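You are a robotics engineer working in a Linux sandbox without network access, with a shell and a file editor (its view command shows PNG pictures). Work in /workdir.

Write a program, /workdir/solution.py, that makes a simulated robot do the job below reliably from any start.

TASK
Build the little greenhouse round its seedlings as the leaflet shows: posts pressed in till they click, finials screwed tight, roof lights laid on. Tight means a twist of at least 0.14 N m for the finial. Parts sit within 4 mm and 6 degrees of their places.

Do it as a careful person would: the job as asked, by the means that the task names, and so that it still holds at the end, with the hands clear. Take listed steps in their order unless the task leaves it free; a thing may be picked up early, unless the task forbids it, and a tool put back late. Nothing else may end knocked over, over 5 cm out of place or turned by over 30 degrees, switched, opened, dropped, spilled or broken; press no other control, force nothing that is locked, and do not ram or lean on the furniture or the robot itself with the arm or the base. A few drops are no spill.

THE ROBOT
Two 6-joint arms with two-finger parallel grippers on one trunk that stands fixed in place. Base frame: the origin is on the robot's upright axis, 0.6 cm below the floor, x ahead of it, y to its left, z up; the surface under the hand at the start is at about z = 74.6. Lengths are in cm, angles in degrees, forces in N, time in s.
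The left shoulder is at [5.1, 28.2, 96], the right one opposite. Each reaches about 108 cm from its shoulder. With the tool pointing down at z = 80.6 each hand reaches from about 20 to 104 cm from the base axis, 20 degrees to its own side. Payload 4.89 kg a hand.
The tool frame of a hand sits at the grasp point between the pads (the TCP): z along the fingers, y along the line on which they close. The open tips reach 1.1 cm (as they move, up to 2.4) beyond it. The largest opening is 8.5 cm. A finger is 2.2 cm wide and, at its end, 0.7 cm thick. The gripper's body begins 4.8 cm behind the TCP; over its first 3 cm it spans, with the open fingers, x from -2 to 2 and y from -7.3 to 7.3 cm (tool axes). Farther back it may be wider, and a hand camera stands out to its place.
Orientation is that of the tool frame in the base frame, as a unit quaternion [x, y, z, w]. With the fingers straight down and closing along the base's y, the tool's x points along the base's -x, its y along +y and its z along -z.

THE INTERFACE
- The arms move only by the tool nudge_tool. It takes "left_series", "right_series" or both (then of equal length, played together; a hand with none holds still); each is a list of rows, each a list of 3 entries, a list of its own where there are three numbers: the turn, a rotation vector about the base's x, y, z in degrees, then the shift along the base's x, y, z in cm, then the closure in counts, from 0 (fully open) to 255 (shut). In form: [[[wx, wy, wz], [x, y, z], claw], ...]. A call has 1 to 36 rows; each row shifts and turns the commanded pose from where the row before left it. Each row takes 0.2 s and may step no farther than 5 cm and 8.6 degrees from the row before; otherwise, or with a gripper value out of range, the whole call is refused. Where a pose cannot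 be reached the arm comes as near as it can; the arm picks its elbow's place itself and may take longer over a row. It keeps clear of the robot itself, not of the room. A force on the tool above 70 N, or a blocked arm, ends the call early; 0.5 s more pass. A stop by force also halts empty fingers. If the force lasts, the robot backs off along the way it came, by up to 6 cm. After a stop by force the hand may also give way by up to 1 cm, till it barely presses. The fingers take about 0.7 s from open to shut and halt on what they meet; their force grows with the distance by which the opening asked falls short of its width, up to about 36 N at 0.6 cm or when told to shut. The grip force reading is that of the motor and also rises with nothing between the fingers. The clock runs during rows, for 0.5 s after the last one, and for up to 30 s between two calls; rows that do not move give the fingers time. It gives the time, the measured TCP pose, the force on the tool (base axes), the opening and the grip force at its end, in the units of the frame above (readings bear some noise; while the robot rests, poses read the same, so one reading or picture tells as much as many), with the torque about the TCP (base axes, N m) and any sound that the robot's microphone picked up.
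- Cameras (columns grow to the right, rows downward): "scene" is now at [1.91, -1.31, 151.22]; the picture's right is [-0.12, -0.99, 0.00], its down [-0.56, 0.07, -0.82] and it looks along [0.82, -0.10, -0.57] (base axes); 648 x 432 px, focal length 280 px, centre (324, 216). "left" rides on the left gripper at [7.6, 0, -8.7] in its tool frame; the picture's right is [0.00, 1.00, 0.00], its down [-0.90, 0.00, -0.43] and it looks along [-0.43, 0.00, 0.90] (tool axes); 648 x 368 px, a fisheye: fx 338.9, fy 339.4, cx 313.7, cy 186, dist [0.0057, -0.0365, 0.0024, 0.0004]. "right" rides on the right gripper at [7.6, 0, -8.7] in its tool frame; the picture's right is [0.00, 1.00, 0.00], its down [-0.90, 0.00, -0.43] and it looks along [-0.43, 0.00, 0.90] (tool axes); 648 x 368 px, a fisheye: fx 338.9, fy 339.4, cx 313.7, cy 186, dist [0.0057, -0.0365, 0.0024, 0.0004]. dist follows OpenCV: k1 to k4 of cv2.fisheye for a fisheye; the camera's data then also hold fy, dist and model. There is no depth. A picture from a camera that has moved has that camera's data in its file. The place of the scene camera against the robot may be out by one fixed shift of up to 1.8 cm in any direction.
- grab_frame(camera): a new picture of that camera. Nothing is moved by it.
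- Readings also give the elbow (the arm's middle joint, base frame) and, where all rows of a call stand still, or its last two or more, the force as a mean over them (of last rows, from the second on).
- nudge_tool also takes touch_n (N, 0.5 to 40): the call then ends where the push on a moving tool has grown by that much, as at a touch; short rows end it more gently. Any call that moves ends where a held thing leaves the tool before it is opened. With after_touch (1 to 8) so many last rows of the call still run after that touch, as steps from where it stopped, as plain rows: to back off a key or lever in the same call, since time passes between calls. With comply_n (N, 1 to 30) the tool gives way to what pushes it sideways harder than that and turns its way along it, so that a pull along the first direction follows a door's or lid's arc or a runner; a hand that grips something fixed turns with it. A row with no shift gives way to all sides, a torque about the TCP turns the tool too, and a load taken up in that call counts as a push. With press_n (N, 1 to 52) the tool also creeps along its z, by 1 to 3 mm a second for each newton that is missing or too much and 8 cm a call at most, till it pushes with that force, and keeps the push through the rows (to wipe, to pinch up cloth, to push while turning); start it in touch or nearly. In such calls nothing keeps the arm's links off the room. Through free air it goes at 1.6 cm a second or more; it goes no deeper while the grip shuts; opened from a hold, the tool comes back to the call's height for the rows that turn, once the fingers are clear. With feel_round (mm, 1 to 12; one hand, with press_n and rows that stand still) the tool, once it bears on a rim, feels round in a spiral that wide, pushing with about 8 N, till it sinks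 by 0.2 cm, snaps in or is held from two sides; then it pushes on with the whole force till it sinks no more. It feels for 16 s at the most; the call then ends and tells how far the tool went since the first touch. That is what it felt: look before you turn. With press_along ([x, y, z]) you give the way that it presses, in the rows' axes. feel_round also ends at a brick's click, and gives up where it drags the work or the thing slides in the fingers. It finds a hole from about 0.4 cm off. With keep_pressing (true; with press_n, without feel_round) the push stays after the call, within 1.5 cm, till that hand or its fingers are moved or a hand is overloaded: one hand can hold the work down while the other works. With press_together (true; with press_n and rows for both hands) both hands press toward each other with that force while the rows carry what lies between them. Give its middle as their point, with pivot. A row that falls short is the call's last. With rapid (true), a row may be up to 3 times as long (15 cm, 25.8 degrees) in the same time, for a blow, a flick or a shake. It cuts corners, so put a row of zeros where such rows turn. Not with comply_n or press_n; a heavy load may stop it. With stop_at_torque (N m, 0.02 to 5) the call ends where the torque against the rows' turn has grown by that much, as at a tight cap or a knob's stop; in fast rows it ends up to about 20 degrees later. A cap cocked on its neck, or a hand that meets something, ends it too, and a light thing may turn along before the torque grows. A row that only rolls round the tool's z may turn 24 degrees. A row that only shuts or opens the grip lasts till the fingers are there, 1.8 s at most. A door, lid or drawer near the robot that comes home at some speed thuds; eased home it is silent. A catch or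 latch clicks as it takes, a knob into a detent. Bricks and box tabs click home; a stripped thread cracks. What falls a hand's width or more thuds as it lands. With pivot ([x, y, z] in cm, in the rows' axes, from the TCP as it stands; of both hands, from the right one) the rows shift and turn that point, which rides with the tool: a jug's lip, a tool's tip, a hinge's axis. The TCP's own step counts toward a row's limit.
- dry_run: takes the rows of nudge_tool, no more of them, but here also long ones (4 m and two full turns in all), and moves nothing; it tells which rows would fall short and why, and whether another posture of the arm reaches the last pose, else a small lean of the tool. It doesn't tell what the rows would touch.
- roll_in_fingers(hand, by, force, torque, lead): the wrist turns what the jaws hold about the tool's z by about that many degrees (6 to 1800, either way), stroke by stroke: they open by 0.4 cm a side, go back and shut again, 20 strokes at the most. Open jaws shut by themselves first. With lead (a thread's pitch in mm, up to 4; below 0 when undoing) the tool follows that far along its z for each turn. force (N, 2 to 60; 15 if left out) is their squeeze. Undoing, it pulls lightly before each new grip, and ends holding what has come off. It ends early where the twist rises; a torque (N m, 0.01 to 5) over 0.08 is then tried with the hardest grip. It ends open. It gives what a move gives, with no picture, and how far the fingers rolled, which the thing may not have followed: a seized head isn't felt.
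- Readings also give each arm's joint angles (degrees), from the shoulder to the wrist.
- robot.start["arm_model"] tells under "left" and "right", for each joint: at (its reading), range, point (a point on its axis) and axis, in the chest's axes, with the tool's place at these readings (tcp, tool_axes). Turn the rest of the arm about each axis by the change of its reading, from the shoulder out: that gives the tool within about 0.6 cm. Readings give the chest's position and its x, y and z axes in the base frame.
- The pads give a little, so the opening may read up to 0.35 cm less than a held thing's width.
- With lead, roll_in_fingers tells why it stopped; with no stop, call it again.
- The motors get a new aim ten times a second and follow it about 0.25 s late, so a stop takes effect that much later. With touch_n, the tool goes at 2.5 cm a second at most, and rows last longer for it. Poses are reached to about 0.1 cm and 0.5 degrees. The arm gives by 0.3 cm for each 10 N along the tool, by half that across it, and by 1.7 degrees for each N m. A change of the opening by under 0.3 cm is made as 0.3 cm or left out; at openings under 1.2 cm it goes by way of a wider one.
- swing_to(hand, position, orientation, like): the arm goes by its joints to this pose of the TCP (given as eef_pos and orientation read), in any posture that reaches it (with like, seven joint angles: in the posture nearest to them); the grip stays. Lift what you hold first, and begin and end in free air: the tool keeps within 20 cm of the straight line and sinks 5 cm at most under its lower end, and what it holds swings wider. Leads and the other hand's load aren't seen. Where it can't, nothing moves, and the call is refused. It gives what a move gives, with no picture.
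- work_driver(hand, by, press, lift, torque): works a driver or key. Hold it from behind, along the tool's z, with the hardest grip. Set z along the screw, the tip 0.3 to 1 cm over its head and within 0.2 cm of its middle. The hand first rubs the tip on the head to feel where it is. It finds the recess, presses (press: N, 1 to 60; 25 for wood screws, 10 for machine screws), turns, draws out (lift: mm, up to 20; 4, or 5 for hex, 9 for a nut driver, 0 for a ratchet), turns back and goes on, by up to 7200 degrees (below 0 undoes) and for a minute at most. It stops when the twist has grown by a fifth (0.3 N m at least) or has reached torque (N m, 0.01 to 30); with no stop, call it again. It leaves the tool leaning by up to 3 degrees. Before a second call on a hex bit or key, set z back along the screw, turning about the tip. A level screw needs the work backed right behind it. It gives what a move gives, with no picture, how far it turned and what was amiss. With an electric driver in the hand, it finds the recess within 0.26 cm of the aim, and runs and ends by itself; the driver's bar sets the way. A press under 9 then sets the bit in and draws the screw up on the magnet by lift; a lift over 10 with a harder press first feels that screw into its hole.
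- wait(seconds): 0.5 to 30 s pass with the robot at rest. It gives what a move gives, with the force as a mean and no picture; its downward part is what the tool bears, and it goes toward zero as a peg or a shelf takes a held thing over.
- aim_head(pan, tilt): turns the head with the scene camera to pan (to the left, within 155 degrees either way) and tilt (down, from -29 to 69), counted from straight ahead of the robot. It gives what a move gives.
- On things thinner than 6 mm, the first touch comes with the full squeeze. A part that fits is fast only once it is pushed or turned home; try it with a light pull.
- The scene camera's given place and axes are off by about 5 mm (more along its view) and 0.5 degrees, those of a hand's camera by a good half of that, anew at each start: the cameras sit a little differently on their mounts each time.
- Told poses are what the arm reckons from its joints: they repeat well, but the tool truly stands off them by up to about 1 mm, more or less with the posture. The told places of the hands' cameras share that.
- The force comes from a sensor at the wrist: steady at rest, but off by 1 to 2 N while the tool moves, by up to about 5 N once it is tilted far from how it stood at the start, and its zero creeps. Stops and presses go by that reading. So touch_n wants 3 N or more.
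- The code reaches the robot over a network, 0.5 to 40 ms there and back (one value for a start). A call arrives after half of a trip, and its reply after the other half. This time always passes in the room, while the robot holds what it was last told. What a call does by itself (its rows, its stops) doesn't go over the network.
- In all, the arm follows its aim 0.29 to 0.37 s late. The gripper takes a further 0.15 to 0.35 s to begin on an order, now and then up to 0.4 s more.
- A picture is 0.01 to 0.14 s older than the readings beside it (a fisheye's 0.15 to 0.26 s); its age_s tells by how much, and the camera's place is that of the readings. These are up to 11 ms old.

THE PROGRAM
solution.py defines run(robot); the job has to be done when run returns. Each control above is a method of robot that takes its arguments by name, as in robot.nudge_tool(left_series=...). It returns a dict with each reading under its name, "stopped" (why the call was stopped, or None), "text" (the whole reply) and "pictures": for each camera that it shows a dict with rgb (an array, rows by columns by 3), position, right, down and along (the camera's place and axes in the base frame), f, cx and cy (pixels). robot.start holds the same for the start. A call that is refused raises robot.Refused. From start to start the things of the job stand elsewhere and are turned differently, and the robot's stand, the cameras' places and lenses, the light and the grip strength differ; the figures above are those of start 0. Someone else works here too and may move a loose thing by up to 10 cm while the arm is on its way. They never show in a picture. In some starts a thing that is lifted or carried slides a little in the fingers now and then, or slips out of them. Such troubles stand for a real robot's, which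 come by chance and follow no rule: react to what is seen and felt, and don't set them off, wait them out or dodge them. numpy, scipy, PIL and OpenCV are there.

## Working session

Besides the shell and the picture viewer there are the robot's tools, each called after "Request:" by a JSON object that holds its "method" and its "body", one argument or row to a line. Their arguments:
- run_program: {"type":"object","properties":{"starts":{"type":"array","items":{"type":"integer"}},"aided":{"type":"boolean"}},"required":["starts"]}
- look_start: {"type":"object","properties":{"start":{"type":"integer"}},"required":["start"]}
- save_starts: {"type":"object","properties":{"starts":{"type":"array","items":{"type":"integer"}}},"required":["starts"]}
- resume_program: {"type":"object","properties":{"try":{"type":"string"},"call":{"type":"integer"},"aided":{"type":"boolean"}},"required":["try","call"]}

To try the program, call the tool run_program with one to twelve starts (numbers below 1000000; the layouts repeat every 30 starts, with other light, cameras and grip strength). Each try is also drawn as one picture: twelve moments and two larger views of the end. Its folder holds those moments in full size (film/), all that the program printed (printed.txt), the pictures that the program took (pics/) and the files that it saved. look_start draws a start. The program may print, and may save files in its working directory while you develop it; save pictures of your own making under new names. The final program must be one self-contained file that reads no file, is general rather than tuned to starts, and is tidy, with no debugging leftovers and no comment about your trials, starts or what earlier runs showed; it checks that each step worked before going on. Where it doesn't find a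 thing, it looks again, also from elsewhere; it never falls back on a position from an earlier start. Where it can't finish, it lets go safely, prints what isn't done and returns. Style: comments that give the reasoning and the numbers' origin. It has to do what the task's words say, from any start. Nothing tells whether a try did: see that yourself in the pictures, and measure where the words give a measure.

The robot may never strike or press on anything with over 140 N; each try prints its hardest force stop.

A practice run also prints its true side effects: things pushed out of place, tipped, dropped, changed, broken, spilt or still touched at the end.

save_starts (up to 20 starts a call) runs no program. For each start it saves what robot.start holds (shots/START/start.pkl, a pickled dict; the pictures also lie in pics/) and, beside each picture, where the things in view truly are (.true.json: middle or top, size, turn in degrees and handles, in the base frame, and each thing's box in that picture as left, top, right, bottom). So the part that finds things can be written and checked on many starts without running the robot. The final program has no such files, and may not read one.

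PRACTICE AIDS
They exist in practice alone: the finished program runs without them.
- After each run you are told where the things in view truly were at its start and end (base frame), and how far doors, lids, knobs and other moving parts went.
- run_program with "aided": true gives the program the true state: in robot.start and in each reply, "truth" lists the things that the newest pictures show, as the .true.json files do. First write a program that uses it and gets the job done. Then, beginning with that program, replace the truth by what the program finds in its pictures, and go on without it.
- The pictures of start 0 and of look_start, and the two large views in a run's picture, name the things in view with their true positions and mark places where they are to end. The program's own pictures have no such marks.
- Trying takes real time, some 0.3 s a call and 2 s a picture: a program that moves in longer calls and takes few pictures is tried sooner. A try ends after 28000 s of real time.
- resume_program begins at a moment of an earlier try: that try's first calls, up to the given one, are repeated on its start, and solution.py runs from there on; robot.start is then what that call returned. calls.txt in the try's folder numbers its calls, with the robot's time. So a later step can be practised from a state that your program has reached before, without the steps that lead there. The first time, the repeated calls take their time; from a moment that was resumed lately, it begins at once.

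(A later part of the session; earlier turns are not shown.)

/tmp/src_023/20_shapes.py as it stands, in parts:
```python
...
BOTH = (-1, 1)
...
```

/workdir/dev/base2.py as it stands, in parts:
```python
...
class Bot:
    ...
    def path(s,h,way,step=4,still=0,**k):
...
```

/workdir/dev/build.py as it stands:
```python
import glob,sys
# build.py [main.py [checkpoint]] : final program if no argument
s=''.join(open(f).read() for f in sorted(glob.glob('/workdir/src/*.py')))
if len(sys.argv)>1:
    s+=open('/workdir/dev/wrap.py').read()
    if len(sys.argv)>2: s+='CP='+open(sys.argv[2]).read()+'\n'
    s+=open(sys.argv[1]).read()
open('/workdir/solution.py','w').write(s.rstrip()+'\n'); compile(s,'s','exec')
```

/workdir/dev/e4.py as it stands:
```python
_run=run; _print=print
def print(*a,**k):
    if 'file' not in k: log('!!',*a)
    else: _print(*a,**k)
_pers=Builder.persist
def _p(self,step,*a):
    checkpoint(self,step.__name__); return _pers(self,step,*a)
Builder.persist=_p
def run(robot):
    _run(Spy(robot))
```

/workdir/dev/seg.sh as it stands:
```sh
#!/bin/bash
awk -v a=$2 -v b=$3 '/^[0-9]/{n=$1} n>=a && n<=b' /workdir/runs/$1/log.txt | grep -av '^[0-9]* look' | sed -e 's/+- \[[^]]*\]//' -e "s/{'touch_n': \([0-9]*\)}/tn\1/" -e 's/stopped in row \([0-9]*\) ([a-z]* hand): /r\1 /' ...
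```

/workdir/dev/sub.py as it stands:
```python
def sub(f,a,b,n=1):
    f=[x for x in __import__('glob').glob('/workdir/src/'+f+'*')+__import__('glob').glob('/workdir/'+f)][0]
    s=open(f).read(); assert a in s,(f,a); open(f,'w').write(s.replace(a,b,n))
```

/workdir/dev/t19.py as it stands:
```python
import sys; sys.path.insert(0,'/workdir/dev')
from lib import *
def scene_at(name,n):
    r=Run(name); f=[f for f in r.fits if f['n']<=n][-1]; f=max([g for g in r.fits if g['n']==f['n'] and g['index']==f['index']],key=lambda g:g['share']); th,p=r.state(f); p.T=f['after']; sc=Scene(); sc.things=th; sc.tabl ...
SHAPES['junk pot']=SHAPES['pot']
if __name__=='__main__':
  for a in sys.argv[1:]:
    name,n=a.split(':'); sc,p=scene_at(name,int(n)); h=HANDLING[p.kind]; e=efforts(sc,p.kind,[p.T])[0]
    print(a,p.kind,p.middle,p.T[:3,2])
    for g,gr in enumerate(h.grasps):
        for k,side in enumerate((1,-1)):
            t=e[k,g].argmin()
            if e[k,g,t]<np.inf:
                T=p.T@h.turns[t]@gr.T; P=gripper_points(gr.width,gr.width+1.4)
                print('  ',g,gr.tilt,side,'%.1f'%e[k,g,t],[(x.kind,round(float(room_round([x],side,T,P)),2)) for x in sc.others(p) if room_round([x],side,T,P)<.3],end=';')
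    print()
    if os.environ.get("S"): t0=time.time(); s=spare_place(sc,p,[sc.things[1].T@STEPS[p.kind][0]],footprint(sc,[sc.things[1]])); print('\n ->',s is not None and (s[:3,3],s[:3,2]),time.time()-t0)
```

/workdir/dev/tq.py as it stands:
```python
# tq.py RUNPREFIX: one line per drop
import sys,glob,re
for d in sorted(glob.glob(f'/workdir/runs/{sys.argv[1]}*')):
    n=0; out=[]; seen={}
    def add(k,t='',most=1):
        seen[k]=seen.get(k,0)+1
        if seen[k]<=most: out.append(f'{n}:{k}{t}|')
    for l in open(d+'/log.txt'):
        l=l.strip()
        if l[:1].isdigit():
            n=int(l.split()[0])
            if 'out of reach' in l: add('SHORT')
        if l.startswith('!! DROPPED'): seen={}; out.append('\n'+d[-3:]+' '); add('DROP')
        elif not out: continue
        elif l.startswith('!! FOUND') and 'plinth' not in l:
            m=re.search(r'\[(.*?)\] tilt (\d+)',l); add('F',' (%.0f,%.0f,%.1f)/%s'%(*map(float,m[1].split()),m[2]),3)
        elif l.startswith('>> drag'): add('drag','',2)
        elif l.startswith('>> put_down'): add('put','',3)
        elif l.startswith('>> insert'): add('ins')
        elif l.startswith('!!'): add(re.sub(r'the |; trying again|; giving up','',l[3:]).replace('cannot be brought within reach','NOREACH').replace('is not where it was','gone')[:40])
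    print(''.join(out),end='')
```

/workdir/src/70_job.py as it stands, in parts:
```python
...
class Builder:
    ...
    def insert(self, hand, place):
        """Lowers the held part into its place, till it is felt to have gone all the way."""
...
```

```bash
cd /workdir && python dev/tq.py 025
```

```text
181 152:DROP|153:slipped out|162:F (74,37,6.5)/0|170:ins|
181 171:DROP|172:slipped out|187:F (79,22,2.1)/73|195:ins|
181 238:DROP|239:slipped out|254:F (74,9,8.4)/1|263:ins|
181 264:DROP|265:slipped out|280:F (60,16,2.1)/92|288:ins|290:post has slid in fingers|291:put|299:post gone|323:F (60,16,2.1)/92|323:a post is not seen|347:F (60,16,2.1)/92|395:SKIPPED post 1|417:The greenhouse is built.|
188 269:DROP|270:slipped out|285:F (86,6,3.3)/92|293:put|306:F (71,-16,0.9)/90|314:ins|
188 339:DROP|340:slipped out|355:F (86,18,2.4)/73|363:put|376:F (65,-17,0.9)/90|384:ins|
188 406:DROP|407:slipped out|422:F (75,13,8.3)/1|430:ins|
188 431:DROP|432:slipped out|447:F (69,15,0.9)/90|455:put|468:F (71,-16,0.9)/90|476:ins|511:The greenhouse is built.|
189 164:DROP|165:slipped out|175:F (77,19,6.5)/0|184:ins|
189 185:DROP|186:slipped out|195:F (78,34,6.5)/2|203:ins|
189 204:DROP|205:slipped out|220:F (86,18,0.9)/90|224:post gone|230:F (86,18,0.9)/90|232:post has moved|232:drag|249:F (88,15,0.9)/90|257:post has slipped out|272:drag|296:arm meets something on its way to post|309:SKIPPED post 1|317:ins|
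189 358:DROP|359:slipped out|374:F (74,11,7.3)/0|384:ins|396:The greenhouse is built.|
193 147:DROP|148:slipped out|169:F (79,-6,6.0)/0|
193 179:DROP|180:slipped out|190:F (78,6,6.5)/1|199:ins|
193 243:DROP|244:slipped out|259:F (66,-2,0.9)/90|267:put|280:F (66,14,0.9)/90|288:ins|
193 309:DROP|310:slipped out|319:F (78,16,6.5)/1|327:ins|345:The greenhouse is built.|
194 139:DROP|140:slipped out|155:F (81,42,0.9)/90|164:ins|
194 185:DROP|186:slipped out|201:F (76,13,8.4)/1|
194 210:DROP|211:slipped out|220:F (75,35,6.5)/0|229:ins|
194 230:DROP|231:slipped out|240:F (75,30,6.5)/1|248:ins|305:The greenhouse is built.|
197 178:DROP|179:slipped out|195:F (78,9,6.0)/0|
197 205:DROP|206:slipped out|216:F (77,4,6.5)/0|225:ins|
197 226:DROP|227:slipped out|242:F (80,-1,0.9)/90|242:drag|253:F (82,-3,0.9)/90|262:put|274:F (92,-41,0.9)/90|282:ins|
197 360:DROP|361:slipped out|370:F (79,14,6.5)/2|378:ins|389:The greenhouse is built.|
198 165:DROP|166:slipped out|182:F (85,4,0.9)/90|191:put|203:F (86,-15,0.9)/90|207:post gone|219:F (94,-18,0.9)/90|227:ins|
198 252:DROP|253:slipped out|262:F (77,13,6.5)/0|271:ins|
198 272:DROP|273:slipped out|288:F (77,16,7.6)/1|296:ins|
198 297:DROP|298:slipped out|307:F (76,23,6.5)/1|315:ins|371:The greenhouse is built.|
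199 178:DROP|179:slipped out|188:F (76,37,6.5)/1|
199 197:DROP|198:slipped out|207:F (76,32,6.5)/1|215:ins|
199 216:DROP|217:slipped out|232:F (77,12,6.0)/0|241:ins|
199 305:DROP|306:slipped out|321:F (68,11,0.9)/90|329:put|343:put|356:F (70,-22,0.9)/90|364:ins|376:The greenhouse is built.|
```

```bash
cd /workdir && dev/seg.sh 025_start189 217 310 170 | grep -v "^   fit\|^fallen\|^seek" | cut -c1-190 | head -90; cat dev/vm.py | head -20
```

```text
217 l 7 [-5.98 11.97 -0.07] 0 p [80.45 30.16 94.8] F [1.1 0.0 -0.8] w 8.53
219 l 11 [6.96 -24. -0.21] 0 p [87.48 6.19 94.52] F [0.5 0.1 0.0] w 8.53
 fit 216 post [-0.16 0. -0.24 5.28 3.38 -1.03] 0.67/0.62 of 240
 fit 216 post [-0.14 0.03 -0.08 9.22 1.32 -1.75] 0.60/0.47 of 246
 fit 216 post [0.01 0.05 -0.23 8.84 1.95 -1.35] 0.71/0.64 of 217
 fit 216 post [-0.05 0.05 -0.18 10.95 1.63 -1.38] 0.64/0.63 of 246
 fit 216 post [0.11 0.05 0.15 9.61 -0.36 -1.76] 0.62/0.42 of 217
 fit 216 post [0.15 0.04 0.05 7.62 -1.58 -2.16] 0.60/0.40 of 217
 fit 216 post [-0.13 -0.02 -0.22 -10.39 2.68 -1.11] 0.73/0.65 of 258
 fit 216 post [-0.01 -0.08 -0.21 -7.87 3.24 -1.11] 0.87/0.87 of 190
 fit 216 post [0.04 -0.01 -0.2 8.86 0.55 0.34] 0.77/0.72 of 199
 fit 216 post [0.11 -0.13 0.09 8.03 0.65 0.04] 0.61/0.41 of 217
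 fit 216 post [-0.2 0.02 -0.42 5.12 5.23 0.14] 0.65/0.63 of 232
 fit 216 post [-0.09 0.17 -0.48 -8.43 7.64 0.01] 0.77/0.74 of 192
!! FOUND post [85.96 18.18 0.9 ] tilt 90 err [8.36 -15.92 -5.74] true 0
>> install post [-9.8 -6.3 2.4]|0
>> set_aside post[81.23 18.99 75.16] [81.31 1.88 74.34]|95 
>> grasp post[81.23 18.99 75.16] left tilt 20 cost 5.9
221 l 8 [-5.96 12.75 -8.43] 159 p [81.44 18.95 86.11] F [0.1 -0.4 0.3] w 3.25
 fit 222 post [-0. -0.03 0. 0.03 -0.01 -0.28] 0.62/0.66 of 38
 fit 222 post [0.07 -0.05 0. -0.13 0.44 -0.27] 0.76/0.73 of 37
223 l 3 [0.18 -0.06 -3.52] 159 p [81.68 18.89 82.6] F [-0.1 -1.0 0.3] w 3.25
 fit 224 post [0. 0.02 0. -0. -0. 0.02] 0.39/0.56 of 28
 fit 224 post [0. 0. 0. 0. 0. 0.] 0.00/0.00 of 0
!! the post is not where it was; trying again
>> find_again post[81.3 18.94 75.16]
225 l 10 [1.49 -0.79 25.74] 0 p [83.15 18.07 108.3] F [-0.1 -0.4 -0.5] w 8.47
227 l 8 [-8.78 12.03 0.04] 0 p [74.33 30.1 108.38] F [1.2 0.0 0.5] w 8.47
229 l 11 [9.56 -24. -1.05] 0 p [83.94 6.07 107.34] F [0.1 -0.6 -0.6] w 8.47
 fit 226 plinth [0.04 0.03 0. 0. 0. -0.05] 0.90/0.83 of 479
 fit 226 short pane [-0.17 -0.07 0. -0.1 1.06 0.24] 0.88/0.87 of 387
 fit 226 short pane [-0.12 -0.08 0. -0.39 0.64 -0.37] 0.85/0.84 of 367
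 fit 226 long pane [-0.09 -0.01 0. -0.13 0.46 -0.07] 0.84/0.73 of 425
 fit 226 long pane [0.08 -0.1 0. -0.81 -0.95 -0.64] 0.82/0.84 of 345
 fit 226 post [-0.17 0.05 0. 0.12 0.54 -0.34] 0.67/0.77 of 169
 fit 226 post [-0.21 0.11 0. 0.48 0.82 -0.62] 0.66/0.75 of 170
 fit 226 post [0.01 0.03 0. 0.68 -0.24 -0.14] 0.69/0.70 of 210
 fit 226 post [0.03 0.06 0. 0.85 -0.34 -1.22] 0.68/0.72 of 229
 fit 226 gable [-0.02 0. 0. 0. 0. 0.06] 0.88/0.82 of 213
 fit 226 post [-0.1 -0.02 0.08 -0.62 1.66 0.01] 0.81/0.82 of 213
!! FOUND post [85.93 18.08 0.9 ] tilt 90 err [8.33 -16.02 -5.74] true 0
>> install post [-9.8 -6.3 2.4]|0
>> set_aside post[81.2 18.92 75.16] [81.35 1.91 74.34]|95 
>> grasp post[81.2 18.92 75.16] left tilt 20 cost 6.5
231 l 10 [-2.44 12.79 -22.1 ] 159 p [81.53 18.92 85.21] F [0.0 -1.1 -0.2] w 3.25
 fit 232 post [0.13 0.06 0. -0.04 -0.35 -0.32] 0.57/0.60 of 36
 fit 232 post [1.24 -0.11 0. 1.01 1.61 -0.42] 0.68/0.45 of 38
!! the post has moved; trying again
>> install post [-9.8 -6.3 2.4]|0
>> set_aside post[82.44 18.81 75.16] [81.35 1.91 74.34]|95 
>> drag post[82.44 18.81 75.16]
233 l 17 [5.63 -0.99 -4.05] 255 p [87.12 17.92 81.12] F [0.2 0.2 0.0] w 0.0
234 l 1 [0.04 0.01 -1.46] 255 p [87.2 17.91 79.67] F [0.3 -0.3 0.1] w 0.0
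235 l 16 [-0.04 0.02 -2.31] 255 tn4 p [87.18 17.9 78.5] F [-0.1 -0.5 1.0] w 0.0 r12 TOUCH
236 l 14 [2.27 -3.3 0. ] 255 {'press_n': 4 'press_along': [0 0 -1]} p [89.39 14.57 78.49] F [-2.0 1.9 4.0] w 0.0
237 l 4 [0. 0. 4.5] 255 p [89.43 14.53 82.77] F [1.0 -0.2 -1.1] w 0.0
>> find_again post[82.44 18.81 75.16]
238 l 12 [-8.09 3.4 25.2 ] 0 p [81.27 18.0 108.03] F [0.5 0.1 -0.8] w 8.53
240 l 7 [-5.77 11.93 0.31] 0 p [75.6 29.9 108.35] F [0.2 0.5 0.3] w 8.53
242 l 11 [6.58 -23.97 -1.91] 0 p [82.1 5.86 106.41] F [0.5 0.2 0.0] w 8.53
 fit 239 plinth [-0.03 0.02 0. 0. 0. 0.04] 0.93/0.89 of 465
 fit 239 short pane [0.08 0.06 0. -0.11 -0.55 -0.19] 0.92/0.91 of 387
 fit 239 short pane [0.04 0.04 0. 0.01 -0.28 0.15] 0.91/0.91 of 374
 fit 239 long pane [0.08 0.07 0. 0.44 -0.47 0.2 ] 0.89/0.88 of 422
 fit 239 long pane [0.13 0.12 0. 0.6 -0.81 0.47] 0.86/0.85 of 356
 fit 239 post [-0.07 0.03 0. 0.22 0.55 -0.1 ] 0.76/0.80 of 175
 fit 239 post [-0.09 0.05 0. 0.3 0.7 -0.34] 0.76/0.80 of 174
 fit 239 post [-0.08 0.14 0. 0.69 0.77 -0.28] 0.61/0.60 of 233
 fit 239 post [-0.09 0.22 0. 1.1 0.84 -0.03] 0.60/0.62 of 236
 fit 239 post [-0. -0. 0. 0. -0. -0.] 0.00/0.02 of 264
 fit 239 post [-0.28 -2.64 0.01 -7.09 1.72 1.18] 0.50/0.12 of 259
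 fit 239 post [0.06 -0.17 0. 0. 0. 0.01] 0.09/0.08 of 54
 fit 239 post [-0.58 0.56 0. 0. 0. 0.01] 0.14/0.11 of 32
 fit 239 post [0.29 0. 0. 0. 0. 0.08] 0.08/0.12 of 36
 fit 239 post [0. 0. 0. 0. 0. 0.] 0.00/0.02 of 113
 fit 239 post [-0.2 -0.02 0. 0. 0. -0.1 ] 0.10/0.04 of 238
 fit 239 post [-0.14 -0.06 -0.36 3.23 3.57 -1.25] 0.72/0.63 of 262
 fit 239 post [0.09 -0.02 -0.16 3.45 2.06 -1.21] 0.79/0.68 of 260
 fit 239 post [0.07 -0.03 -0.17 2.65 2.46 -1.26] 0.78/0.67 of 260
 fit 239 post [0.3 -0.24 0.11 -5.81 2.82 -1.29] 0.85/0.77 of 191
 fit 239 post [0.34 -0.21 -0.06 -6.67 1.43 -1.81] 0.83/0.75 of 191
 fit 239 post [-0.09 -0.04 0.08 -3.24 5.42 0.47] 0.79/0.76 of 211
 fit 239 post [0.19 0.19 -0.11 -4.6 1.68 -0.11] 0.69/0.59 of 242
 fit 239 post [0.34 -0.17 -0.16 -7.76 0.01 -2.14] 0.83/0.75 of 190
 fit 239 post [0.25 0.02 -0.17 0.38 2.31 2.42] 0.68/0.62 of 206
 fit 239 post [0.15 -0.05 -0.48 1.44 6.71 0.45] 0.79/0.66 of 276
 fit 239 post [0.16 0.12 0.12 -7.38 2.81 1.41] 0.71/0.56 of 215
 fit 239 post [0.2 -0.03 -0.2 -1.24 2.69 1.46] 0.87/0.82 of 249
244 l 8 [4.54 9.48 -11.62] 0 p [86.71 15.43 94.84] F [1.2 -0.2 0.3] w 8.53
246 l 7 [-4.29 11.91 -0.02] 0 p [82.36 27.37 94.8] F [0.8 -0.1 0.1] w 8.53
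# vm.py run:n run:n ... overlays from several runs
import sys; sys.path.insert(0,'/workdir/dev')
from lib import *
ims=[]; R={}
for a in sys.argv[1:]:
    name,n,*z=a.split(':'); n=int(n); r=R[name]=R.get(name) or Run(name)
    while r.calls[n-r.off][0]!='grab_frame': n+=1
    v=r.view(n); os_=[]; fs=[f for f in r.fits if n in f['ns']]
    if z and z[0]!='z': fs=[f for f in fs if f['state'][f['index']][0].startswith(z[0])]
    if fs:
        th,_=r.state(fs[-1])
        for i in {f['index'] for f in fs}: th[i].T=max([f for f in fs if f['index']==i],key=lambda f:f['share'])['after']
        for i in {f['index'] for f in fs}: os_+=[Outline(v,t,th,4) for t in family(th[i],th) if t is th[i] or t.kind!='pot']
    ims.append(overlay(v,os_,1.0,(400,300) if z and z[0]!='-' else None))
save(ims,min(3 if z and z[0]!='-' else 2,len(ims)))
```

```bash
cd /workdir && dev/seg.sh 025_start189 249 310 170 | grep -v "^ *fit\|^fallen\|^seek" | grep -v " w 8\.[45]" | cut -c1-150 | head -50; python dev/vm.py 025_start189:222:- 025_start189:224:- 025_start189:249:- 025_start181:290:-
```

```text
!! FOUND post [87.92 15.25 0.9 ] tilt 90 err [10.32 -18.85 -5.74] true 0
>> set_aside post[83.19 16.07 75.16] [81.32 1.93 74.34]|95 
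>> grasp post[83.19 16.07 75.16] left tilt 20 cost 6.2
250 l 7 [2.35 11.57 -8.19] 159 p [90.03 14.89 86.04] F [0.7 -0.6 0.2] w 3.16
252 l 2 [-0.1 0.09 -3.47] 159 p [89.91 14.95 82.64] F [0.8 -0.9 -0.2] w 3.16
254 l 2 [0.18 -0.04 -0.12] 159 p [90.1 14.94 82.47] F [-0.1 -0.3 0.2] w 3.16
255 l 12 [-0.01 -0.03 -4.45] 159 tn4 p [90.1 14.91 78.02] F [0.3 -0.2 0.8] w 3.16
256 l 1 [0. 0. 0.] 255 p [90.12 14.94 78.03] F [0.1 -0.9 0.7] w 1.8
257 l 5 [0. 0. 4.5] 255 p [90.14 14.95 82.51] F [0.8 -0.5 -0.5] w 0.0 r5 the held thing left the tool; the commanded pose is now the measured one
!! the post has slipped out; trying again
258 wait r 0 {'seconds': 0.5} p [37.95 -31.95 106.06] F [-0.7 0.5 -0.4] w 0.99
>> let_go 
259 l 1 [0. 0. 0.] 225 p [90.14 14.95 82.5] F [0.6 -0.6 -0.8] w 0.99
260 l 4 [0. 0. 4.5] 225 p [90.13 14.94 87.01] F [0.4 -0.3 -0.8] w 0.99
>> find_again post[83.28 16.13 75.16]
!! FOUND post [87.91 16.52 0.9 ] tilt 90 err [10.31 -17.58 -5.74] true 0
>> install post [-9.8 -6.3 2.4]|0
>> set_aside post[83.26 15.33 75.16] [81.32 1.9 74.34]|95 
>> drag post[83.26 15.33 75.16]
273 l 12 [0.51 11.95 -12.94] 255 p [87.88 16.49 81.31] F [1.0 0.6 0.2] w 0.0
274 l 1 [0.03 0.03 -1.51] 255 p [87.9 16.48 79.81] F [0.9 0.5 0.2] w 0.0
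275 l 16 [0.01 0.04 -2.31] 255 tn4 p [87.88 16.52 78.52] F [0.2 -0.3 0.9] w 0.0 r13 TOUCH
276 l 14 [-2.8 2.86 0. ] 255 {'press_n': 4 'press_along': [0 0 -1]} p [85.22 19.31 78.51] F [2.0 -2.4 3.8] w 0.0
277 l 4 [0. 0. 4.5] 255 p [85.12 19.34 82.77] F [0.7 0.2 -0.7] w 0.0
>> find_again post[83.26 15.33 75.16]
!! FOUND post [85.33 19.27 0.9 ] tilt 90 err [7.73 -14.83 -5.74] true 0
>> set_aside post[80.68 18.09 75.16] [81.36 1.89 74.34]|95 
>> grasp post[80.68 18.09 75.16] left tilt 20 cost 7.1
290 l 7 [-6.13 10.62 -9.3 ] 159 p [81.03 18.19 85.24] F [1.5 -0.1 0.3] w 3.16
292 l 3 [-0.08 0.07 -3.5 ] 159 p [81.04 18.24 82.81] F [2.3 -0.1 20.8] w 3.19
294 l 2 [-0.07 0. -1.07] 159 p [81.04 18.27 82.76] F [4.2 1.2 38.5] w 3.28
295 l 14 [-0.07 -0.03 -5.52] 159 tn4 p [80.99 18.29 82.83] F [1.2 -0.5 5.1] w 3.19 r2 TOUCH
296 l 3 [0. 0. 4.] 159 p [80.89 18.24 86.67] F [0.8 -0.3 -0.8] w 3.16
!! the arm meets something on its way to the post; trying again
>> find_again post[80.66 18.17 75.16]
!! FOUND post [85.28 19.4 0.9 ] tilt 90 err [7.68 -14.7 -5.74] true 0
>> install post [-9.8 -6.3 2.4]|0
>> set_aside post[80.63 18.2 75.16] [81.34 1.9 74.34]|95 
>> grasp post[80.63 18.2 75.16] left tilt 20 cost 7.2
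303 l 10 [-2.28 11. -21.33] 159 p [80.88 18.27 86.04] F [0.6 -0.5 0.2] w 3.19
305 l 2 [0.08 -0.05 -3.45] 159 p [80.99 18.25 82.85] F [1.5 -0.1 5.3] w 3.19
307 l 2 [0.02 0. -0.26] 159 p [81.06 18.29 82.8] F [2.0 0.6 10.1] w 3.19
308 l 12 [-0.05 -0.04 -4.71] 159 tn4 p [81.06 18.26 82.81] F [0.6 0.3 2.0] w 3.19 r3 TOUCH
309 l 3 [0. 0. 4.] 159 p [80.97 18.22 86.77] F [1.1 -0.4 -0.5] w 3.19
!! the arm meets something on its way to the post; giving up
!! SKIPPED post 1
## checkpoint 309 w
>> install post [9.8 -6.3 2.4]|0
>> grasp post[76.53 19.07 75.96] left tilt 0 cost 0.3
310 l 7 [-4.31 0.6 6.64] 159 p [76.64 18.84 93.46] F [1.1 0.0 -0.6] w 3.19
```

View /workdir/view/m.png

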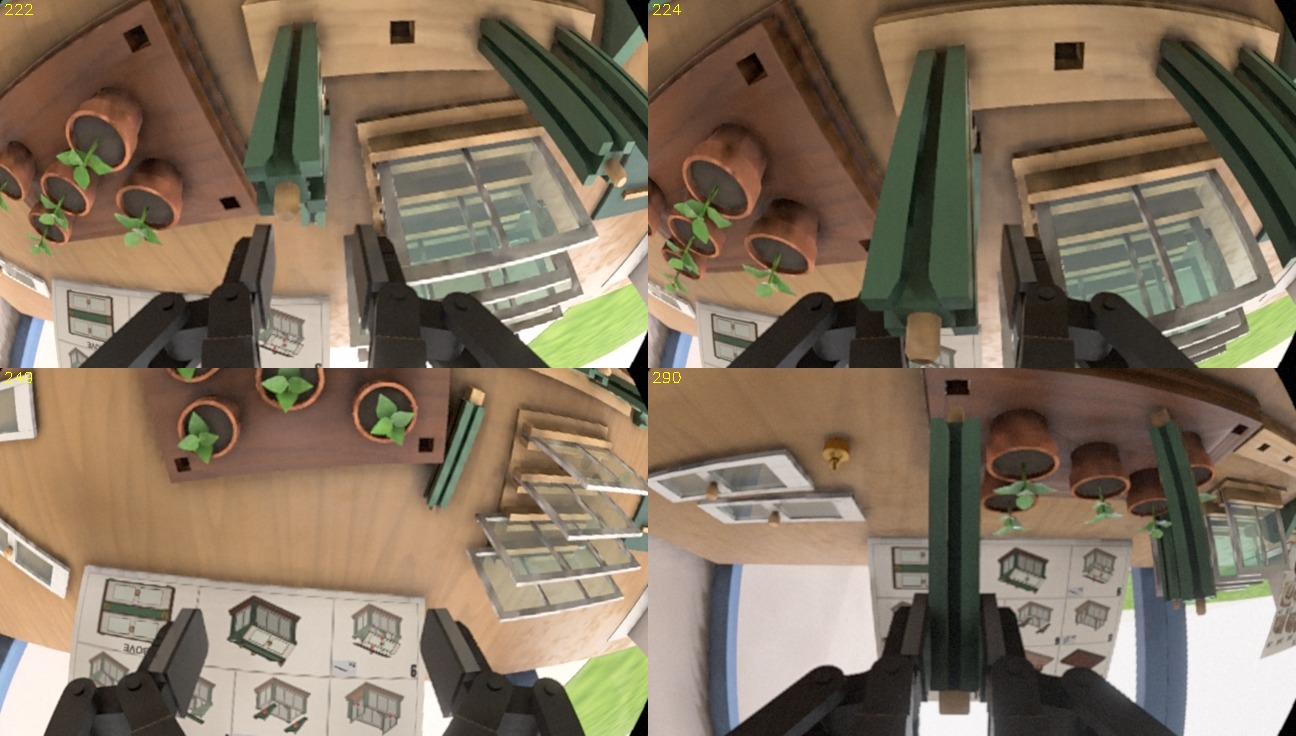

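```bash
cd /workdir && cat > /tmp/p.py <<'EOF'
import sys; sys.path.insert(0,'/workdir/dev')
from sub import sub
sub('50','''    camera = itertools.product((-6.5, -4.8, 4.9, 6.7, 8.5, 10.3), (-2.8, -0.9, 0.9, 2.8), (-7.4, -12.5))
    return np.array([(x, i * b, z) for x, b, z in fingers + links for i in BOTH] + body + list(camera))
''','''    # The camera's underside is covered closely, or a post's top could pass between its points.
    camera = [*itertools.product((-6.5, -5.6, -4.8, *np.linspace(4.9, 10.3, 7)), np.linspace(-2.8, 2.8, 7), [-7.4]),
              *itertools.product((-6.5, 10.3), np.linspace(-2.8, 2.8, 7), (-10, -12.5))]
    return np.array([(x, i * b, z) for x, b, z in fingers + links for i in BOTH] + body + camera)
''')
EOF
python /tmp/p.py; python dev/t20.py 025_start189:220 025_start189:272 025_start189:289; (python dev/t31.py 0:10 > /tmp/a.txt 2>&1 & python dev/t31.py 10:20 > /tmp/b.txt 2>&1; wait); cat /tmp/a.txt /tmp/b.txt | cut -c1-200
```

```text
025_start189:220 post [85.96  18.175  0.9  ] [ 0.985 -0.17   0.   ] :: move post self 61 20 to [64. 32.] lying; BUILD left -40 9.5 3s
025_start189:272 post [87.857 16.637  0.9  ] [0.968 0.25  0.   ] :: drag left [ 7.  -0.1] tilt 10; move post self 31 20 to [ 61. -20.] lying; BUILD right -40 9.4 11s
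025_start189:289 post [85.72  19.502  0.9  ] [-0.969 -0.247  0.   ] :: move post self 10 20 to [64. 32.] lying; BUILD left -40 9.5 4s
== 0:10 site (-8,4|-60) 1 early finial 0.7>4.4  rack (-2,0|20) 0 gap 2.3 rack (-3,-1|-10) 0 gap 1.4 16s
Traceback (most recent call last):
  File "/workdir/dev/t31.py", line 7, in <module>
    a,b=map(int,arg.split(':')); sc=scene_of(C[a]); tb=scene_of(C[b]).table.T; M=upright(*tb[:2,3],sc.level,yaw_of(tb))@inv(sc.table.T)
                                                                ~^^^
KeyError: 20
```

```bash
cd /workdir && (python dev/t31.py $(for i in $(seq 0 9); do echo $i:$i; done) > /tmp/a.txt 2>&1 & python dev/t31.py $(for i in $(seq 10 19); do echo $i:$i; done) > /tmp/b.txt 2>&1; wait); cat /tmp/a.txt /tmp/b.txt | cut -c1-200
```

```text
== 0:0 site (-2,6|90) 1 rack (-1,0|20) 0 gap 3.3 19s
== 1:1 site (-2,2|15) 0 early finial 0.8>3.9  rack (-3,-1|-0) 0 gap 1.8 relay beam 9s
== 2:2 site (-14,2|0) 2 rack (0,0|-50) 0 gap 1.9 rack (0,0|0) 0 gap 1.9 19s
== 3:3 site (-8,4|-15) 1 relay finial 12s
== 4:4 site (-12,0|-30) 2 early finial 0.7>4.2  rack (0,0|20) 0 gap 0.3 24s
== 5:5 site (0,0|0) 0 early beam 1.1>5.6  early finial 0.9>7.5  7s
== 6:6 site (-10,4|15) 1 rack (0,0|20) 0 gap 1.6 relay finial 12s
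== 7:7 site (-12,2|0) 2 rack (0,0|-60) 0 gap 1.6 rack (0,0|0) 0 gap 1.6 22s
== 8:8 site (-6,8|15) 1 early finial 4.5>7.8  relay beam relay roof light 18s
== 9:9 site (0,0|0) 0 early finial 0.7>4.2  early finial 6.4>12.7  rack (0,0|20) 0 gap 1.2 7s
== 10:10 site (-10,2|-0) 2 early finial 0.7>3.9  rack (1,1|50) 0 gap 1.5 rack (-1,1|-0) 0 gap 1.1 24s
== 11:11 site (-16,6|-15) 2 early finial 0.7>5.1  rack (-1,0|20) 0 gap 0.0 28s
== 12:12 site (-10,0|-0) 3 rack (0,0|20) 0 gap 1.8 21s
== 13:13 site (-4,-2|-15) 0 rack (1,0|40) 0 gap 1.2 rack (-1,-2|-10) 0 gap 1.0 18s
== 14:14 site (-2,2|-15) 0 early beam 1.1>4.5  5s
== 15:15 site (-14,-2|0) 2 rack (0,0|10) 0 gap 2.2 16s
== 16:16 site (0,0|-0) 0 4s
== 17:17 site (-6,4|75) 2 rack (-1,0|-50) 0 gap 1.1 rack (-2,-2|-10) 0 gap 0.6 20s
== 18:18 site (-10,2|-0) 1 rack (-2,1|20) 0 gap 1.1 11s
== 19:19 site (-10,4|30) 1 early finial 0.8>7.7  rack (-1,0|20) 0 gap 1.5 15s
```

```bash
cd /workdir && cp -r src /tmp/src_026 && python dev/build.py dev/e4.py && cat dev/sum.py | head -30
```

```text
# sum.py RUNPREFIX: troubles, screwing, gauge stats
import sys,glob,re,collections,numpy as np
G=collections.defaultdict(list); Hh=collections.defaultdict(list)
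for d in sorted(glob.glob(f'/workdir/runs/{sys.argv[1]}*'),key=lambda d:int(d.split('start')[-1])):
    L=open(d+'/log.txt').read().split('\n'); n=0; out=[]; kind=None; last=None; deg=0; fr=[]; insp=collections.Counter()
    for l in L:
        if l[:1].isdigit(): n=int(l.split()[0])
        if l.startswith('>> install'): kind=re.match(r'>> install ([a-z ]*) \[',l)[1]; deg=0; k=0
        if l.startswith('gauge'): G[kind].append((float(l.split()[-1]),d.split('start')[-1],n))
        if l.startswith('height'): last=float(l.split()[1])
        if l.startswith('>> let_go') and last is not None: Hh[kind].append(last); last=None
        if l.startswith('inspect'):
            k+=1
            if k>1: out.append(f'{n}:relook {kind}')
        if 'feel_round' in l: out.append(f'{n}:feel_round {kind} {last:.2f}')
        if 'thud' in l or 'crack' in l: out.append(f'{n}:'+l[l.index('heard'):][:20])
        m=re.search(r'fingers rolled: (-?[\d.]+)',l)
        if m:
            deg+=float(m[1])
            if 'stopped' in l: out.append('%d%s'%(deg,'T' if 'asked for' in l else l[l.index('stopped'):]))
        if l.startswith('!!'): out.append(f'{n}:'+l[3:].replace('; trying again','').replace('The greenhouse is built.','BUILT').replace('the ','')[:110])
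    print(d.split('start')[-1],' | '.join(out))
for k in Hh:
    g=np.array([a[0] for a in G[k]] or [0]); h=np.array(Hh[k])
    print('%-10s gauge %.2f..%.2f..%.2f final %.2f..%.2f..%.2f'%(k,g.min(),np.median(g),g.max(),h.min(),np.median(h),h.max()),[('%.2f'%a,b,c) for a,b,c in G[k] if abs(a)>.3])
```

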